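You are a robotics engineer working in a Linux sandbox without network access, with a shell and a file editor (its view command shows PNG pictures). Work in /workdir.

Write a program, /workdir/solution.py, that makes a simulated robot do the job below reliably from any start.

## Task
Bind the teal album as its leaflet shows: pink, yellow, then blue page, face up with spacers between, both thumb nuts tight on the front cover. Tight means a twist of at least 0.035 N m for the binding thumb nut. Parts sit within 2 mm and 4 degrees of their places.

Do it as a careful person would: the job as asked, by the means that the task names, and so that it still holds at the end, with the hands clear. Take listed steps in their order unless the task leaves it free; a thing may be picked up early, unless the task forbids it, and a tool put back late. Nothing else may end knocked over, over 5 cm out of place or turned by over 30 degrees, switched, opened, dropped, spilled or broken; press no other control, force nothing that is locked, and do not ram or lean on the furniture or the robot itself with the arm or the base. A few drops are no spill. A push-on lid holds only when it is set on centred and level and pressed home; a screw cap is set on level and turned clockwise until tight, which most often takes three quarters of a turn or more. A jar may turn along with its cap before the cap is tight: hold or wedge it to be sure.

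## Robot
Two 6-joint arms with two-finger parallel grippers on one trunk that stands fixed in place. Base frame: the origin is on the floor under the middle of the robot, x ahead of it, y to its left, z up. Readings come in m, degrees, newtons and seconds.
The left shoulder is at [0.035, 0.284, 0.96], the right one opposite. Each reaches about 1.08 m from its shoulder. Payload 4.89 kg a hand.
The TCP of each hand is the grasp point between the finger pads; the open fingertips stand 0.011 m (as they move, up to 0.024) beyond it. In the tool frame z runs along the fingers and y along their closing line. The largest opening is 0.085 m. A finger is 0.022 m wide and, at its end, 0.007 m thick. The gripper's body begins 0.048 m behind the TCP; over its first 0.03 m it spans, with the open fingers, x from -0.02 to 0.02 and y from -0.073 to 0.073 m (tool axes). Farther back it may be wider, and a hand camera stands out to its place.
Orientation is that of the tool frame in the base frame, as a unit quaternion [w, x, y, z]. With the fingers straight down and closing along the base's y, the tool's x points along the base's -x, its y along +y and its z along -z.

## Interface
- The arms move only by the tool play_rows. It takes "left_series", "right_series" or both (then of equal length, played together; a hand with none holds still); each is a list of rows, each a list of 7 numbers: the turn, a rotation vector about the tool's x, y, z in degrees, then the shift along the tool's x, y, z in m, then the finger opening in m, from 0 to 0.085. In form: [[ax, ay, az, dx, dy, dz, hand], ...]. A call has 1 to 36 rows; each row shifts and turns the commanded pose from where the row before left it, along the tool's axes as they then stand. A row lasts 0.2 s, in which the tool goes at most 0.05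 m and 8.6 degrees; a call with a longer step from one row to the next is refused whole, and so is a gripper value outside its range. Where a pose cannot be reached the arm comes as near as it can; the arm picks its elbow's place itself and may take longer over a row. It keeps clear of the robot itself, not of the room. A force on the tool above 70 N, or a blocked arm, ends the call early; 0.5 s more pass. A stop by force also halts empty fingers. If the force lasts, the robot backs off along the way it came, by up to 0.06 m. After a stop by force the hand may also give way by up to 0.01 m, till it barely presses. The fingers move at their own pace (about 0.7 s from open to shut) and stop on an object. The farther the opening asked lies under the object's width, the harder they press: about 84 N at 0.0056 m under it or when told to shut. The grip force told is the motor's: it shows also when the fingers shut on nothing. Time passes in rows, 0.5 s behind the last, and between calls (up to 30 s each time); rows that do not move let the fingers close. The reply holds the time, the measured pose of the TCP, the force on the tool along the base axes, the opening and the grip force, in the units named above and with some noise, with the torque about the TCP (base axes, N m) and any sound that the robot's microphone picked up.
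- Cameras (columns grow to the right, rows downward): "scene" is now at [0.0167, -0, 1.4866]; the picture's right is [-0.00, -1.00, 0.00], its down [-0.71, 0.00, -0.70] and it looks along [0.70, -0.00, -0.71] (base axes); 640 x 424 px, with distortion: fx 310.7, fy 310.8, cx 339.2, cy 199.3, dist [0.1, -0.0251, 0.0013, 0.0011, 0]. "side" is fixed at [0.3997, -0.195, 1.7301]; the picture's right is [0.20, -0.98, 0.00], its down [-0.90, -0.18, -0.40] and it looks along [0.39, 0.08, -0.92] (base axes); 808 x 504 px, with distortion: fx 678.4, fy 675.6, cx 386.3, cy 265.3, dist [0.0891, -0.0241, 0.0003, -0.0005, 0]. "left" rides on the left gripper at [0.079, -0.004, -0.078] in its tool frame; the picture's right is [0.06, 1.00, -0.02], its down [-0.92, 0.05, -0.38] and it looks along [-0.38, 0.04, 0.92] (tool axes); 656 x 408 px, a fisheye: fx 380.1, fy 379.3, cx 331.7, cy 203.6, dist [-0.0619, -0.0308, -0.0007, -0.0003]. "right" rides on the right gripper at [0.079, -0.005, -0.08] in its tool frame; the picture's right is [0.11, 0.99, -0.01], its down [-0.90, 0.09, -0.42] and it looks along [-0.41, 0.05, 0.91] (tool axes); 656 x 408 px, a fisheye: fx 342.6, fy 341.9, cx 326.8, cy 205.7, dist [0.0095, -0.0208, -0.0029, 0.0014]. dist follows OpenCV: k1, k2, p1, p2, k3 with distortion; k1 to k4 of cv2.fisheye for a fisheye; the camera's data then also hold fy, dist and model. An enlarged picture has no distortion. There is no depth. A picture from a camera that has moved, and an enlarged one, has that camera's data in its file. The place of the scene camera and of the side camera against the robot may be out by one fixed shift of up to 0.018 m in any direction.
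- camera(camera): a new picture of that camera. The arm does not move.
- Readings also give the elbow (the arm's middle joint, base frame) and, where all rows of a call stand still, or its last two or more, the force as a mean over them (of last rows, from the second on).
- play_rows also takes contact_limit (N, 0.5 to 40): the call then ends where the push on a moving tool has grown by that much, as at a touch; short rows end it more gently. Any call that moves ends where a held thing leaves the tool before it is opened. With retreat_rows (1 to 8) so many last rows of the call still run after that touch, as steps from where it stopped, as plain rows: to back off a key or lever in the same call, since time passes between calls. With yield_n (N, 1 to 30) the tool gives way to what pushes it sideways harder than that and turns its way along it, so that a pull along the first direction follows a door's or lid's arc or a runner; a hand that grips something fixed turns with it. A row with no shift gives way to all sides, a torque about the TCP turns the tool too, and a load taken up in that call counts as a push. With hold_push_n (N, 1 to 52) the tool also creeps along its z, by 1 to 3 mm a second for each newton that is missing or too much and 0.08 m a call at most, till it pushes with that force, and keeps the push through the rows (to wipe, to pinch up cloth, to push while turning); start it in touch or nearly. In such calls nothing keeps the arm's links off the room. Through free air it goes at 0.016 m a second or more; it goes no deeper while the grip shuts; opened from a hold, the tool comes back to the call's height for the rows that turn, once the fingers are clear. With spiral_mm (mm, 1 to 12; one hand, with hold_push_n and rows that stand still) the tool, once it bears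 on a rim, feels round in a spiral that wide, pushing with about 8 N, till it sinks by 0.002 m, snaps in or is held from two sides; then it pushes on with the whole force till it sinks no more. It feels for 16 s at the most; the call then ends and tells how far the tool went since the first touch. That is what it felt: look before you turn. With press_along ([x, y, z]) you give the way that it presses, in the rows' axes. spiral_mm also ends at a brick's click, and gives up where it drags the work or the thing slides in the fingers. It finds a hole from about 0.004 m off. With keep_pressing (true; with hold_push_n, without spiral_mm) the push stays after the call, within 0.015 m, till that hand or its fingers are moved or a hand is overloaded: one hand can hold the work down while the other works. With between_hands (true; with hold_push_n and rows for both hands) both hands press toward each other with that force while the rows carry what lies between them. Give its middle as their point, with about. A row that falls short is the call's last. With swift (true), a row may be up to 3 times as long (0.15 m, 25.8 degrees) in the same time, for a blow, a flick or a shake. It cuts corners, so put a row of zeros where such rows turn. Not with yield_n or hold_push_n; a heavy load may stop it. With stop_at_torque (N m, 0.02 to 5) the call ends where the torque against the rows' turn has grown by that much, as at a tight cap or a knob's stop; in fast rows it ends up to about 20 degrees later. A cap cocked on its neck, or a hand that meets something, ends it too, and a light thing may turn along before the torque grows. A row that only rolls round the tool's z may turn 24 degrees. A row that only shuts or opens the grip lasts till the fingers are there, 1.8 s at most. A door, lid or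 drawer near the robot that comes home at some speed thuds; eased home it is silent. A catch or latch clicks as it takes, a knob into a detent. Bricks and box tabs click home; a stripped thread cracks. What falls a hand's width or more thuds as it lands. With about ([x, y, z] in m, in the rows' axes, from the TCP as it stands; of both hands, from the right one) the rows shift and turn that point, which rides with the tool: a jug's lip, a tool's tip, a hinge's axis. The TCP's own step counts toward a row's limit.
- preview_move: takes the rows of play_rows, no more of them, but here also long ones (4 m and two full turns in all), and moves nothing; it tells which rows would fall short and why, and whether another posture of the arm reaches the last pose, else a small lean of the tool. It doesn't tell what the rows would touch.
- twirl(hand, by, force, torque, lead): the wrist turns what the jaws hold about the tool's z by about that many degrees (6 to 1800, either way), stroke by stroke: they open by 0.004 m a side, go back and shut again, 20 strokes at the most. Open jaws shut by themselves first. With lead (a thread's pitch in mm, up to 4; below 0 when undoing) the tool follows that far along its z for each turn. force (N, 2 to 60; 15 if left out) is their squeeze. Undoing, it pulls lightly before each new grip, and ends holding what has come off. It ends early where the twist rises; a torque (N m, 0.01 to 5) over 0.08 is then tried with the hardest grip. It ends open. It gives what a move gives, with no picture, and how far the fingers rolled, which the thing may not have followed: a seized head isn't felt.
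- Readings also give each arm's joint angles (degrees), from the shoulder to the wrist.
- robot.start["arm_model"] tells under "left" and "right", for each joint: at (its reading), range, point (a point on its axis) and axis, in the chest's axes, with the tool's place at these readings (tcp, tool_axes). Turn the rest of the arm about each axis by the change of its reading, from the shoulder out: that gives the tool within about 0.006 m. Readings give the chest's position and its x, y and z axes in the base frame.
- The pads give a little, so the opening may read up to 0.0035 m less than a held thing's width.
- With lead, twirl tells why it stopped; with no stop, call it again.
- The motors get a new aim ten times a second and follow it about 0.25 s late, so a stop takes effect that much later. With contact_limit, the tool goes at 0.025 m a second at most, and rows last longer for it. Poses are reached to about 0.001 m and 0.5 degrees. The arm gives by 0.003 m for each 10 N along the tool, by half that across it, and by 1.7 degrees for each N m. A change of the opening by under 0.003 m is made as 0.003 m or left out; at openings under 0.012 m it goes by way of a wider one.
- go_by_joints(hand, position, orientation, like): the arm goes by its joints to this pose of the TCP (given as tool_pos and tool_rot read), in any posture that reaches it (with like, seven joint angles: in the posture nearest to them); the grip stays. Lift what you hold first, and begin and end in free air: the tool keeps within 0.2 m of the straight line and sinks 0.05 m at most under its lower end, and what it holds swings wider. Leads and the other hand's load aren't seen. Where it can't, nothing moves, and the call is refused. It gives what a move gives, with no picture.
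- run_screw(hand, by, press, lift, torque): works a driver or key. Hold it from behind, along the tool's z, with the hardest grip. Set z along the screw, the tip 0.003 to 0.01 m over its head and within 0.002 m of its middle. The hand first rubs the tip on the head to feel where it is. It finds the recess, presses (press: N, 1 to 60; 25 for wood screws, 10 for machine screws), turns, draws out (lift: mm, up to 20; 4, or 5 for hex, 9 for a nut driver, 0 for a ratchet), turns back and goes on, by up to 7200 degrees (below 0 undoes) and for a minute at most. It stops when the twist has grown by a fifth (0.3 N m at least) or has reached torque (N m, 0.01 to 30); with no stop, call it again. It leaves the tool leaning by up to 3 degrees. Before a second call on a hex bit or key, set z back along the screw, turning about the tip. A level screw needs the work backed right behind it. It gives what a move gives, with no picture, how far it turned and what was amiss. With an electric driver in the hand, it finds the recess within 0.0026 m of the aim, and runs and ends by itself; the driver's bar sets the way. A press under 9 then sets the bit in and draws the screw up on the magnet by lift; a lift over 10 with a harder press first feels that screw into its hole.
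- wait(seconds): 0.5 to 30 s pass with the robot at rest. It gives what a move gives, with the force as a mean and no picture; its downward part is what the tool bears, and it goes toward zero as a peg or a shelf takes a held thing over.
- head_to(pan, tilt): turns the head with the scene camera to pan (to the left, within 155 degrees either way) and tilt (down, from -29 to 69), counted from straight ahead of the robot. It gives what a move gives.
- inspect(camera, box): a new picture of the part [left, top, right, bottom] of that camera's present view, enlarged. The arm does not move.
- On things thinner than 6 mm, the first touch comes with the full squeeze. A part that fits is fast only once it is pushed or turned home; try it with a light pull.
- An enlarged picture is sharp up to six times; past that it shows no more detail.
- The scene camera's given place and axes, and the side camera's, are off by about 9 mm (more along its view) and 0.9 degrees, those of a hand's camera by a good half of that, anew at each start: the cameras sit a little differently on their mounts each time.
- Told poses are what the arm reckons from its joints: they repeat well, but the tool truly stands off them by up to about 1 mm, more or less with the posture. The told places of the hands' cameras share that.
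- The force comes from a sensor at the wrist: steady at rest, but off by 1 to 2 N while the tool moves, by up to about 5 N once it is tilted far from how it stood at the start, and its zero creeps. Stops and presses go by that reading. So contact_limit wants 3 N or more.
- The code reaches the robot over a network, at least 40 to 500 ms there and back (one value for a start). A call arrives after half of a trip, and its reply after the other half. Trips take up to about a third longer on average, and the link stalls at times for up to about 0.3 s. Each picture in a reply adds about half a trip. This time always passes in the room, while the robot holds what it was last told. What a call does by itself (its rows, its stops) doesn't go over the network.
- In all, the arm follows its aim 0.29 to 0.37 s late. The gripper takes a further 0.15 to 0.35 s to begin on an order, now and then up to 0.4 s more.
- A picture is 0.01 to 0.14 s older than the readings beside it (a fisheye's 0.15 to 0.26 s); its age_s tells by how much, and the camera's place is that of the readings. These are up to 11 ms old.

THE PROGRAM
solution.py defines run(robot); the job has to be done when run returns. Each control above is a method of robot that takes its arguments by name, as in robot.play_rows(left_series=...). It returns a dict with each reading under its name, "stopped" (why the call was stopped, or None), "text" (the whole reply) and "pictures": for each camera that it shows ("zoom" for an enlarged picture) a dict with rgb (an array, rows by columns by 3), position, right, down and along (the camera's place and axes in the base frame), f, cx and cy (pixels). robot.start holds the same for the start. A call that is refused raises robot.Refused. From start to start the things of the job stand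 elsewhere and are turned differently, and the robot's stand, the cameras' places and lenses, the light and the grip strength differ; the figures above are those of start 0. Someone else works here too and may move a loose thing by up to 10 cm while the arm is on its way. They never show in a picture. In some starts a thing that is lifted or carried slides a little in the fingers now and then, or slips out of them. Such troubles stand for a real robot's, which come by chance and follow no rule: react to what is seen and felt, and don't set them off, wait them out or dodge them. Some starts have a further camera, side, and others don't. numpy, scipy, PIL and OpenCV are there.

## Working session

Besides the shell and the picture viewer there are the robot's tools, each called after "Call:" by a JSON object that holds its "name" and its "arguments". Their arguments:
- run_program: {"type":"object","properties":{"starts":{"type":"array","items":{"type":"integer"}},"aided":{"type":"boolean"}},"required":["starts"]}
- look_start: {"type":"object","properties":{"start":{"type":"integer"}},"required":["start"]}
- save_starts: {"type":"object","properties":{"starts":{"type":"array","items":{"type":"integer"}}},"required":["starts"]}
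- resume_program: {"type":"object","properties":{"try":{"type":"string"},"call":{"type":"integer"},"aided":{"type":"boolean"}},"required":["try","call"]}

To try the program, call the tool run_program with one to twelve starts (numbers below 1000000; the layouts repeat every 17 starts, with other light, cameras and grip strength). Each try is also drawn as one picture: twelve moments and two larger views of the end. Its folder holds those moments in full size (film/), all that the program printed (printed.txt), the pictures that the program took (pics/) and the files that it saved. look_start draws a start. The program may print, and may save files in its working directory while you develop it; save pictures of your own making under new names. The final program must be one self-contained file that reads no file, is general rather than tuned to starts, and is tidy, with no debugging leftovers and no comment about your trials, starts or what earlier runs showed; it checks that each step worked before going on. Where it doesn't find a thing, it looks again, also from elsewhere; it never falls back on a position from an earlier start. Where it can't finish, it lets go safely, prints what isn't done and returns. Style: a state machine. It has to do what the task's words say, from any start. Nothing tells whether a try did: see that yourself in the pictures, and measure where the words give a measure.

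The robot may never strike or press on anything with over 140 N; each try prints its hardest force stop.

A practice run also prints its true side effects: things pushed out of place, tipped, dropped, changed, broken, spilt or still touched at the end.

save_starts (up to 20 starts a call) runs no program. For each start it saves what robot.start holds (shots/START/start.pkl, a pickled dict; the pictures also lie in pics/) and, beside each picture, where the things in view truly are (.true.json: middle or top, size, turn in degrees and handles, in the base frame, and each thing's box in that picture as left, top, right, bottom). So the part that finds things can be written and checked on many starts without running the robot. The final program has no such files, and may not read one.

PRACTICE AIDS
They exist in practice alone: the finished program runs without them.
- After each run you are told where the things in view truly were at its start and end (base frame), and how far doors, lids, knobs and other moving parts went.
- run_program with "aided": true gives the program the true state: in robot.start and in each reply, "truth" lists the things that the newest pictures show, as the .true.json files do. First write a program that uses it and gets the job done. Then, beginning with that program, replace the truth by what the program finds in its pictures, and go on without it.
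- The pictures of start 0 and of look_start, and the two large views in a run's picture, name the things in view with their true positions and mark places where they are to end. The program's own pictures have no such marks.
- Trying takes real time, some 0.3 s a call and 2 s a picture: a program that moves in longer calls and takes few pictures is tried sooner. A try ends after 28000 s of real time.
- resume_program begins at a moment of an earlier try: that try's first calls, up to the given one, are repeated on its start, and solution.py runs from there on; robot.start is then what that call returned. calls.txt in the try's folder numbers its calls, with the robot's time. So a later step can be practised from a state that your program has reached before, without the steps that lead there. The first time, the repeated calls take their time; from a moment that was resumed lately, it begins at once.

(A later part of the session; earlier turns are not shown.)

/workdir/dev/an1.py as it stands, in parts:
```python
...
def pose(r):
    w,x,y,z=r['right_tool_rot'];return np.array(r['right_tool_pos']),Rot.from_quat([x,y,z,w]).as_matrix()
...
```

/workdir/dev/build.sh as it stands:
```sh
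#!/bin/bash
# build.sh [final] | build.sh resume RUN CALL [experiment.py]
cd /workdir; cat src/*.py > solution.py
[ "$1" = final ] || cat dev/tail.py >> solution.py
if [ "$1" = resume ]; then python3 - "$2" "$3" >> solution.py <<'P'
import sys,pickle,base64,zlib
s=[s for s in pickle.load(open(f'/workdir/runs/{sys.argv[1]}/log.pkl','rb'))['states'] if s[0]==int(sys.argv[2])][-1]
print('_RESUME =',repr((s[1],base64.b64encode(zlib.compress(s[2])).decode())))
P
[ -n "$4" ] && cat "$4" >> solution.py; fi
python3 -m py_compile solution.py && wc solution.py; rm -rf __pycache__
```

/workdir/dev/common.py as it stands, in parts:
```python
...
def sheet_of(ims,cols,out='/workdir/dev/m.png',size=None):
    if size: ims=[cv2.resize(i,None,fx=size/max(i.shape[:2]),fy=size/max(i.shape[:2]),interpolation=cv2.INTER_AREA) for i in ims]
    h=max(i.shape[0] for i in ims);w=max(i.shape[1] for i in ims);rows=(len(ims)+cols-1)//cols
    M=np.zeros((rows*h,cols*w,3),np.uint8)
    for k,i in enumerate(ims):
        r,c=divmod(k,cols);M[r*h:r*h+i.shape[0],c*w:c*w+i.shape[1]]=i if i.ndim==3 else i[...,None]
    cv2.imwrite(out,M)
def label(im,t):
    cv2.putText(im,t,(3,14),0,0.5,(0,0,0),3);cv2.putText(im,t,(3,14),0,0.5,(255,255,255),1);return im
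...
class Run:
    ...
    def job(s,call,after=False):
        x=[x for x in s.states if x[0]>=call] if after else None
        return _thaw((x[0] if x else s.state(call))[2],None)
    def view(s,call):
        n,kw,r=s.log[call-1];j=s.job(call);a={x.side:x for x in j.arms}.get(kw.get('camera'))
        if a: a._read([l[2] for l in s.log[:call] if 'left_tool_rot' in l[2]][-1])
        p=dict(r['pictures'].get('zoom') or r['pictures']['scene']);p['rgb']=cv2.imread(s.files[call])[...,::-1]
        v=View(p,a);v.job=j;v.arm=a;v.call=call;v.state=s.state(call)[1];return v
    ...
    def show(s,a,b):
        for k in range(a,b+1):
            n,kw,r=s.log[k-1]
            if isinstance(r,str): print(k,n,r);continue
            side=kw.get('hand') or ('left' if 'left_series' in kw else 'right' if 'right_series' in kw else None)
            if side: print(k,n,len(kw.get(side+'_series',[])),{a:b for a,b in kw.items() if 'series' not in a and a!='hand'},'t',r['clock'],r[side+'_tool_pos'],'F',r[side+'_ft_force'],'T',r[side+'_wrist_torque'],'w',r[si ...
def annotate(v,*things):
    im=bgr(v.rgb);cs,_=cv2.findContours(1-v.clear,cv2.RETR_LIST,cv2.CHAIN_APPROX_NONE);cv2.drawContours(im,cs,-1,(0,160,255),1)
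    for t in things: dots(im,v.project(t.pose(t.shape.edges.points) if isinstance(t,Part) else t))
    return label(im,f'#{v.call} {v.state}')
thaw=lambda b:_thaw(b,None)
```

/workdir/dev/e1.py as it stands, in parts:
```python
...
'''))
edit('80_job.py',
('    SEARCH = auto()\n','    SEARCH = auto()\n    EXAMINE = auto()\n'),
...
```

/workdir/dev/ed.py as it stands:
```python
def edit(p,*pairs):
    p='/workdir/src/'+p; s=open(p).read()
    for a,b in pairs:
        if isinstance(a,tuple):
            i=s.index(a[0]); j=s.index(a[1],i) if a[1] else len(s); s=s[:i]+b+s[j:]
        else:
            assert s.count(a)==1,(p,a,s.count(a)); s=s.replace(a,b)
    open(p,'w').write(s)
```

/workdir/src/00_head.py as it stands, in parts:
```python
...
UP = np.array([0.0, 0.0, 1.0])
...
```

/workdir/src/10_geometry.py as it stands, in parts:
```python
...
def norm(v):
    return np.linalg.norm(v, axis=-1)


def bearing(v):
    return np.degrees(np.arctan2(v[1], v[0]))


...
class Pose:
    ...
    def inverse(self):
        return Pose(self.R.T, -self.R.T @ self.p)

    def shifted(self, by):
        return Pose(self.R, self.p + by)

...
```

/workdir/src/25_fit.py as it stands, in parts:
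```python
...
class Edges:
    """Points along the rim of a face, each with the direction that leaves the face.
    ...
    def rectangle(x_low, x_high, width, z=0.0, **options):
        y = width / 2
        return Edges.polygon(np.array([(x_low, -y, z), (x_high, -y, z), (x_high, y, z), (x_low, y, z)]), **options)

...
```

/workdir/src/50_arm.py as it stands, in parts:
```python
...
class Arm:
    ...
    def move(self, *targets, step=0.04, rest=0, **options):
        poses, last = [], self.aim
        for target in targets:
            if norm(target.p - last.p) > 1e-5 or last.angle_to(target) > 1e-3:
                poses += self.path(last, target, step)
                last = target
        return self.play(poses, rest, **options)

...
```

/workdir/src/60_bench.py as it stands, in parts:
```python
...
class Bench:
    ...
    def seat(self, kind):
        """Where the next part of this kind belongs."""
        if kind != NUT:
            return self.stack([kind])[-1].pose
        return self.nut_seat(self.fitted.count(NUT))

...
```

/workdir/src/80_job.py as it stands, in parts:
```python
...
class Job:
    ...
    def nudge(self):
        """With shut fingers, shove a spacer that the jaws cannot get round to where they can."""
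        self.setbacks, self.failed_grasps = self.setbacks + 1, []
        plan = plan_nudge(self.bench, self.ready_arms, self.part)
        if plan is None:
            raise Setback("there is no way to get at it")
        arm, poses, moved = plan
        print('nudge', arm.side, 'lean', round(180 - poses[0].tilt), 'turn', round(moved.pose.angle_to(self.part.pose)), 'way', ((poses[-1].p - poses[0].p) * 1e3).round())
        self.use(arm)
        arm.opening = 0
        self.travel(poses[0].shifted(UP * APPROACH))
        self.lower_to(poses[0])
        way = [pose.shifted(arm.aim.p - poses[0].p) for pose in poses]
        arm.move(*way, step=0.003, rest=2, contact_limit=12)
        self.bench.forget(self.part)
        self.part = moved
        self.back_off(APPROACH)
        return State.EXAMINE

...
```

```bash
cd /workdir; ls runs | tr '\n' ' '; grep -l nudge runs/*/notes.txt | while read f; do echo $f; grep -h "> nudge" $f; done
```

```text
002_start0 003_start0 005_start0 005_start1 006_start3 007_start11 007_start12 007_start13 007_start15 007_start19 007_start5 007_start7 007_start9 008_start0 008_start12 008_start19 009_start0 009_start13 009_start14 009_start19 010_start13 011_start13 012_start13 013_start19 014_start13 015_start13 015_start14 015_start19 016_start19 017_start19 018_start19 019_start14 020_start14 021_start12 021_start18 021_start20 021_start21 021_start22 021_start23 021_start24 021_start25 021_start27 021_start28 021_start32 021_start33 022_start12 022_start17 022_start20 022_start21 022_start22 022_start24 022_start26 022_start29 022_start30 022_start31 022_start32 022_start33 023_start10 023_start17 023_start2 023_start22 023_start24 023_start26 023_start30 023_start32 023_start33 023_start4 023_start6 023_start8 runs/022_start20/notes.txt
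   > nudge right lean 45 turn 80 way [-86.   3.   0.]
   > nudge right lean 25 turn 60 way [-55. -37.   0.]
runs/022_start22/notes.txt
   > nudge right lean 25 turn 0 way [-5.  5.  0.]
   > nudge right lean 55 turn 60 way [-20. -64.   0.]
runs/022_start24/notes.txt
   > nudge right lean 35 turn 0 way [-4. -5.  0.]
runs/022_start29/notes.txt
   > nudge right lean 25 turn 12 way [1. 7. 0.]
runs/022_start32/notes.txt
   > nudge right lean 0 turn 27 way [11.  6.  0.]
runs/023_start17/notes.txt
   > nudge right lean 25 turn 0 way [-6.  3.  0.]
runs/023_start22/notes.txt
   > nudge right lean 25 turn 0 way [-5.  5.  0.]
   > nudge right lean 45 turn 61 way [-16. -73.   0.]
runs/023_start24/notes.txt
   > nudge right lean 35 turn 0 way [-4. -5.  0.]
runs/023_start32/notes.txt
   > nudge right lean 0 turn 27 way [11.  6.  0.]
```

```bash
cd /workdir/dev; python3 - <<'E'
from common import *
ims=[]
for name in ('023_start22','022_start22','022_start20'):
    r=Run(name)
    for k,(c,st,b) in enumerate(r.states[:-1]):
        if st!='NUDGE': continue
        j=thaw(b); bn=j.bench; p=j.part
        loc=bn.mat.inverse()@p.pose
        print(name,c,'spacer in mat',(loc.p*1e3).round(1),'yaw',round(loc.yaw),'tilt',round(p.pose.tilt,1),'normal',loc.R[:,2].round(2),'mat half',(bn.mat_size*500).round(),'base',p.pose.p.round(3),'dist',[round(norm((p.pose.p-a.base)[:2]),3) for a in j.arms], 'to arm in mat', [round(bearing(bn.mat.R.T@(a.base-p.pose.p))) for a in j.arms])
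        M=bn.mat(Edges.rectangle(-bn.mat_size[0]/2,bn.mat_size[0]/2,bn.mat_size[1],spacing=0.004).points)
        if p.pose.tilt>2:
            for x in (c,min(x for x in r.files if x>r.states[k+1][0])):
                ims.append(label(annotate(r.view(x),M,p),' '*15+name))
sheet_of(ims,4,size=450)
E
```

```text
023_start22 160 spacer in mat [-344.1   43.     2.1] yaw -178 tilt 0.0 normal [0. 0. 1.] mat half [328. 128.] base [0.581 0.287 0.75 ] dist [np.float64(0.878), np.float64(0.538)] to arm in mat [-75, -143]
023_start22 226 spacer in mat [321.9 144.3   5.6] yaw -70 tilt 9.3 normal [0.01 0.16 0.99] mat half [328. 128.] base [ 1.072 -0.174  0.754] dist [np.float64(1.042), np.float64(1.173)] to arm in mat [-115, -159]
022_start22 52 spacer in mat [-343.8   43.1    1.2] yaw -178 tilt 0.0 normal [0. 0. 1.] mat half [328. 128.] base [0.581 0.287 0.75 ] dist [np.float64(0.878), np.float64(0.538)] to arm in mat [-75, -143]
022_start22 226 spacer in mat [322.6 144.1   5.7] yaw -70 tilt 9.4 normal [0.01 0.16 0.99] mat half [328. 128.] base [ 1.073 -0.174  0.754] dist [np.float64(1.042), np.float64(1.174)] to arm in mat [-115, -159]
022_start20 213 spacer in mat [308.7  83.1   7.4] yaw -112 tilt 0.0 normal [ 0. -0.  1.] mat half [329. 124.] base [ 1.051 -0.135  0.747] dist [np.float64(1.031), np.float64(1.135)] to arm in mat [-121, -166]
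022_start20 222 spacer in mat [249.4  30.8   7.8] yaw -122 tilt 0.0 normal [0. 0. 1.] mat half [329. 124.] base [ 0.972 -0.132  0.748] dist [np.float64(0.956), np.float64(1.066)] to arm in mat [-119, -168]
```

View /workdir/dev/m.png

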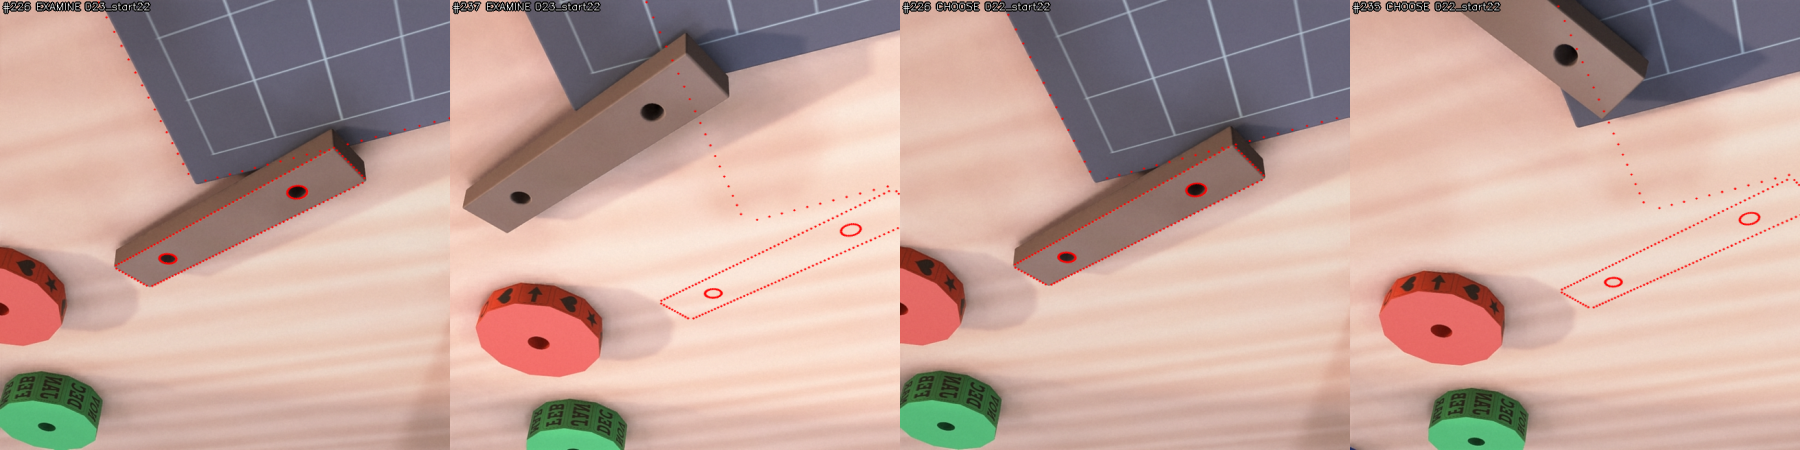

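```bash
cd /workdir/dev; python3 - <<'E'
from ed import edit
edit('80_job.py',("""        way = [pose.shifted(arm.aim.p - poses[0].p) for pose in poses]
        arm.move(*way, step=0.003, rest=2, contact_limit=12)
""","""        for before, after in zip(poses, poses[1:]):
            # The fingers ride up with a spacer that climbs; pinning it down would drag the mat along.
            lifted = max(0, arm.pose.p[2] - arm.aim.p[2] - 0.0002)
            if arm.move(arm.aim.shifted(after.p - before.p + UP * lifted), step=0.003, rest=2, contact_limit=8):
                break
"""))
E
./build.sh resume 023_start22 226; cd ..; grep -n -B12 -A12 "nowhere" runs/023_start30/notes.txt | cut -c1-170; echo; grep -n -B10 -A12 "stuck" runs/023_start10/notes.txt | cut -c1-190
```

```text
  2220  12816 150932 solution.py
33-#119 t314 cpu30 VERIFY pink page right w36.0 F[ 0.   0.1 -0.4]
34-#121 t319 cpu31 CHOOSE spacer right w85.2 F[ 0.06  0.55 -0.35]
35-#121 t319 cpu32 EXAMINE spacer right w85.2 F[ 0.06  0.55 -0.35]
36-   > EXAMINE, spacer: it is not where it was seen
37-#124 t332 cpu34 RECOVER spacer left w85.2 F[-0.08 -0.34  0.49]
38-#125 t336 cpu34 CHOOSE spacer left w85.2 F[-0.24  0.08  0.55]
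39-#125 t336 cpu34 SEARCH spacer left w85.2 F[-0.24  0.08  0.55]
40-#131 t349 cpu41 EXAMINE spacer left w85.2 F[-0.21 -0.35  0.44]
41-   > EXAMINE, spacer: it is not where it was seen
42-#133 t355 cpu41 RECOVER spacer left w85.2 F[-0.35 -0.06  0.36]
43-#134 t358 cpu41 CHOOSE spacer left w85.2 F[-0.29 -0.52  0.49]
44-#134 t358 cpu41 SEARCH spacer left w85.2 F[-0.29 -0.52  0.49]
45:   > SEARCH, spacer: it is nowhere to be seen
46-#142 t377 cpu49 RECOVER spacer left w85.2 F[-0.14 -0.21  0.54]
47-#143 t381 cpu49 CHOOSE spacer left w85.2 F[ 0.27 -0.23  0.52]
48-#143 t381 cpu50 EXAMINE spacer left w85.2 F[ 0.27 -0.23  0.52]
49-#146 t393 cpu50 GRASP spacer right w85.2 F[0.4  0.79 0.12]
50-#154 t410 cpu50 ALIGN spacer right w17.5 F[ 0.5  1.3 -0.1] hold [ 0.2  0.  17.3] tilt 0.4
51-   > held 0.93
52-#156 t416 cpu50 THREAD spacer right w17.5 F[0.34 0.49 0.14] hold [ 0.5  0.2 17.1] tilt 0.8 album [650.3 -61.7 747.4] -46.6
53-   > rub 0.001 -0.1
54-   > rise [-1.6 -1.9] (np.float64(0.8428571428571429), np.float64(0.49295774647887325))
55-   > rub 0.001 -0.5
56-   > rise [-1.8 -1.8] (np.float64(0.8428571428571429), np.float64(0.49295774647887325))
57-#168 t450 cpu51 VERIFY spacer right w26.4 F[ 0.1  0.8 -0.1]

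39-#130 t321 cpu31 EXAMINE yellow page left w85.2 F[ 0.12  0.26 -0.27]
40-#132 t324 cpu31 GRASP yellow page left w85.2 F[ 0.01 -0.26 -0.55]
41-#140 t338 cpu32 ALIGN yellow page left w27.2 F[ 0.7 -0.5 -0.4] hold [56.7 -0.6 24.4] tilt 0.3
42-   > held 0.98
43-#143 t341 cpu32 THREAD yellow page left w27.2 F[ 0.3  -0.15 -0.39] hold [56.6  0.2 24.3] tilt 0.4 album [759.7  66.  739.5] -49.6
44-   > rub 0.001 0.3
45-   > rise [-0.3  0.5] (np.float64(0.9682539682539683), np.float64(0.5943396226415094))
46-   > rub 0.001 0.2
47-   > rise [-0.2  0.4] (np.float64(0.952755905511811), np.float64(0.5990566037735849))
48-   #153 stopped in row 9 (left hand): the force on the tool changed by as much as was asked; the commanded pos
49:   > THREAD, yellow page: it stuck 3 mm above its seat
50-#153 t367 cpu32 RECOVER yellow page left w27.2 F[0.3 0.  1.2] hold [56.6  0.2 24.3] tilt 0.4
51-#155 t370 cpu32 ALIGN yellow page left w27.2 F[ 0.3 -0.1 -0.7] hold [56.6  0.2 24.3] tilt 0.4
52-   > held 0.98
53-#158 t372 cpu33 THREAD yellow page left w27.2 F[ 0.17 -0.09 -0.13] hold [56.7  0.3 24.2] tilt 0.3 album [759.5  65.1 739.2] -49.4
54-   > rub 0.001 -0.3
55-   > rise [-0.4  0.4] (np.float64(0.937007874015748), np.float64(0.5990566037735849))
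56-   > rub 0.001 -0.4
57-   > rise [-0.3  0.2] (np.float64(0.9448818897637795), np.float64(0.5990566037735849))
58-#170 t402 cpu33 VERIFY yellow page left w36.0 F[-0.1 -0.6 -0.8]
59-#172 t405 cpu34 CHOOSE spacer left w85.2 F[-0.22  0.28 -0.42]
60-#172 t405 cpu34 EXAMINE spacer left w85.2 F[-0.22  0.28 -0.42]
61-#175 t418 cpu34 GRASP spacer right w85.2 F[0.53 0.15 1.39]
```

Call:
{"name": "resume_program", "arguments": {"try": "023_start22", "call": 226}}

```text
start 22: the program ran to its end; ended at 1130 s after 259 calls; force stops 0; side effects: none; picture: runs/024_start22/film.png
truly, at the start (base frame, m): spacer strip middle [0.485, 0.185, 0.752], turned -166.0 degrees; pink album page middle [0.923, -0.115, 0.753], turned -49.0 degrees; spacer strip middle [0.582, 0.287, 0.746], turned 130.0 degrees; yellow album page middle [0.599, 0.096, 0.753], turned -52.0 degrees; spacer strip middle [0.951, -0.258, 0.752], turned -82.0 degrees; blue album page middle [0.696, 0.173, 0.753], turned -55.0 degrees; spacer strip middle [1.073, -0.174, 0.75], turned -122.0 degrees; album front cover middle [0.821, -0.243, 0.753], turned 6.0 degrees; binding thumb nut middle [0.669, -0.072, 0.753], turned 137.0 degrees; binding thumb nut middle [0.701, -0.112, 0.753], turned -139.0 degrees; album parts board middle [0.761, -0.01, 0.745], turned -52.0 degrees; album back cover middle [0.781, 0.003, 0.773], turned -52.0 degrees; album leaflet middle [1.008, 0.137, 0.875], turned -51.0 degrees
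truly, at the end (base frame, m): spacer strip middle [0.746, 0.046, 0.755], turned -55.0 degrees; pink album page middle [0.775, 0.004, 0.763], turned -55.0 degrees; spacer strip middle [0.746, 0.046, 0.774], turned 125.0 degrees; yellow album page middle [0.775, 0.004, 0.773], turned -55.0 degrees; spacer strip middle [0.746, 0.046, 0.764], turned -55.0 degrees; blue album page middle [0.775, 0.004, 0.783], turned -55.0 degrees; spacer strip middle [0.746, 0.046, 0.784], turned -55.0 degrees; album front cover middle [0.776, 0.002, 0.793], turned -55.0 degrees; binding thumb nut middle [0.768, 0.062, 0.797], turned 103.0 degrees; binding thumb nut middle [0.723, 0.031, 0.797], turned -174.0 degrees; yellow t-shirt middle [0.522, 0.858, 0.744], its own corners (two of the hem, then the upper outer ends) [[0.454, 0.613, 0.744], [0.268, 0.85, 0.745], [0.459, 1.102, 0.745], [0.744, 0.74, 0.745]], the middle of its top edge [0.663, 0.97, 0.744], 100% lying open
The album is bound and both thumb nuts are tight.
```

```bash
cd /workdir/dev; head -14 ../runs/024_start22/notes.txt | cut -c1-170; python3 - <<'E'
from common import *
r=Run('024_start22'); r.show(5,17)
ims=[]
j=thaw(r.states[0][2]); bn=j.bench
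M=bn.mat(Edges.rectangle(-bn.mat_size[0]/2,bn.mat_size[0]/2,bn.mat_size[1],spacing=0.004).points)
ims.append(annotate(r.view(min(r.files)),M,j.part))
r=Run('023_start30')
for c in sorted(r.files):
    if 122<=c<=142:
        v=r.view(c); ims.append(annotate(v,*([v.job.part] if v.job.part else [])))
for c,st,b in r.states:
    if 121<=c<=146 and st=='EXAMINE':
        j=thaw(b); print(c,j.part.pose.p,j.part.pose.yaw,j.part.pose.tilt,j.part.score,[(p.pose.p.round(3),round(p.score,2)) for p in j.candidates])
sheet_of(ims,5,size=370)
r=Run('023_start10'); r.show(152,153); r.show(165,168); j=r.job(153); print(j.seat.p, j.hold.p,j.bench.album.p,j.bench.kit.mm)
E
```

```text
#0 t516 cpu1 NUDGE spacer right w85.1 F[ 1.   -2.08 -0.36]
   > nudge right lean 45 turn 61 way [-16. -73.   0.]
#15 t554 cpu6 EXAMINE spacer right w0.0 F[-2.5 -1.4 -1.1]
#18 t564 cpu10 GRASP spacer right w85.1 F[ 0.6  -1.88 -1.19]
#26 t580 cpu10 ALIGN spacer right w17.3 F[-0.8 -2.  -1.1] hold [13.4  0.2 13.2] tilt 35.1
#26 t580 cpu10 SET_DOWN spacer right w17.3 F[-0.8 -2.  -1.1] hold [13.4  0.2 13.2] tilt 35.1
#30 t593 cpu11 EXAMINE spacer right w26.5 F[ 2.3 -1.8 -1.3]
#33 t606 cpu11 GRASP spacer left w85.1 F[ 0.02 -0.18 -0.45]
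#41 t619 cpu11 ALIGN spacer left w17.3 F[-0.2 -0.1 -1.2] hold [ 0.3  0.1 18.1] tilt 0.2
   > held 0.82
#43 t623 cpu12 THREAD spacer left w17.3 F[-0.24 -0.33 -0.64] hold [ 0.5 -0.2 18.1] tilt 0.2 album [744.3  45.4 750.6] -51.3
   > rub 0.001 0.1
   > rise [-0.1 -0.1] (np.float64(1.0), np.float64(0.5070422535211268))
   > rub 0.001 -0.2
5 play_rows 4 {} t 534.7 [1.0416, -0.149, 0.7882] F [-2.4, -1.2, -0.6] T [0.15, -0.22, -0.14] w 0.0 23.7 
6 play_rows 11 {'contact_limit': 4} t 537.6 [1.0419, -0.1492, 0.7755] F [-2.6, -1.5, -0.1] T [0.14, -0.24, -0.17] w 0.0 23.1 
7 play_rows 6 {'contact_limit': 8} t 539.6 [1.0355, -0.1558, 0.7776] F [-1.3, 1.0, 2.2] T [0.17, -0.26, -0.18] w 0.0 20.6 
8 play_rows 6 {'contact_limit': 8} t 541.5 [1.0298, -0.1657, 0.7775] F [-2.1, -1.4, -0.3] T [0.18, -0.19, -0.12] w 0.0 23.6 
9 play_rows 6 {'contact_limit': 8} t 543.4 [1.0261, -0.1736, 0.7775] F [-2.1, -1.3, -0.6] T [0.16, -0.2, -0.15] w 0.0 24.1 
10 play_rows 6 {'contact_limit': 8} t 545.3 [1.0236, -0.1841, 0.777] F [-2.3, -1.5, -1.0] T [0.21, -0.24, -0.15] w 0.0 24.1 
11 play_rows 6 {'contact_limit': 8} t 547.2 [1.0216, -0.1938, 0.7777] F [-2.8, -1.1, -0.9] T [0.14, -0.29, -0.22] w 0.0 23.9 
12 play_rows 6 {'contact_limit': 8} t 549.2 [1.0218, -0.2029, 0.7778] F [-2.7, -0.8, -0.4] T [0.08, -0.25, -0.22] w 0.0 23.5 
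13 play_rows 6 {'contact_limit': 8} t 551.1 [1.0227, -0.2131, 0.7778] F [-2.6, -0.7, -0.8] T [0.1, -0.26, -0.22] w 0.0 23.5 
14 play_rows 6 {'contact_limit': 8} t 553.0 [1.0249, -0.2227, 0.7779] F [-2.7, -1.6, -0.9] T [0.21, -0.27, -0.19] w 0.0 23.5 
15 play_rows 3 {} t 554.3 [1.0245, -0.2228, 0.8053] F [-2.5, -1.4, -1.1] T [0.2, -0.28, -0.2] w 0.0 23.6 
16 play_rows 36 {} t 562.3 [1.0328, -0.2161, 0.8676] F [0.7, -2.1, -1.4] T [0.26, 0.02, 0.09] w 0.0851 0.1 
17 play_rows 3 {} t 563.7 [1.0329, -0.2163, 0.8677] F [0.5, -1.9, -1.2] T [0.23, 0.01, 0.07] w 0.0851 0.1 
121 [0.5203 0.2075 0.7761] -8.71783378382436 13.66238961738439 0.9531268038542154 [(array([0.529, 0.218, 0.75 ]), 1.0), (array([ 0.809, -0.435,  0.749]), 1.0), (array([ 0.962, -0.317,  0.749]), 0.99), (array([0.52 , 0.208, 0.776]), 0.95)]
131 [0.5285 0.2037 0.7784] 0.5072765249488473 25.822456651257035 0.9704367948586523 [(array([0.528, 0.218, 0.75 ]), 1.0), (array([ 0.809, -0.435,  0.749]), 1.0), (array([ 0.962, -0.317,  0.749]), 0.99), (array([0.529, 0.204, 0.778]), 0.97)]
143 [ 0.8089 -0.4347  0.7495] 16.664779485119062 5.113425930326929 0.9964726521480022 [(array([0.529, 0.218, 0.752]), 1.0), (array([ 0.809, -0.435,  0.749]), 1.0), (array([ 0.962, -0.317,  0.749]), 0.99)]
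153 play_rows 9 {'contact_limit': 5} t 367.2 [0.7958, 0.023, 0.786] F [0.3, 0.0, 1.2] T [0.04, 0.04, -0.01] w 0.0272 85.1 stopped in row 9 (left hand): the force on the tool changed 
165 play_rows 2 {'contact_limit': 6} t 387.9 [0.7968, 0.0211, 0.8037] F [0.2, -0.5, -0.1] T [0.08, 0.04, 0.0] w 0.0272 84.8 
166 play_rows 35 {} t 395.6 [0.7972, 0.021, 0.7999] F [-0.2, -0.2, -0.5] T [0.03, -0.04, 0.01] w 0.0272 84.9 
168 play_rows 8 {'contact_limit': 5} t 398.3 [0.7969, 0.0217, 0.7841] F [-1.8, 2.1, 1.6] T [0.08, 0.16, -0.01] w 0.0272 84.2 
[0.7597 0.066  0.759 ] [0.0566 0.0002 0.0243] [0.7597 0.066  0.7395] 0.0009760220313411832
```

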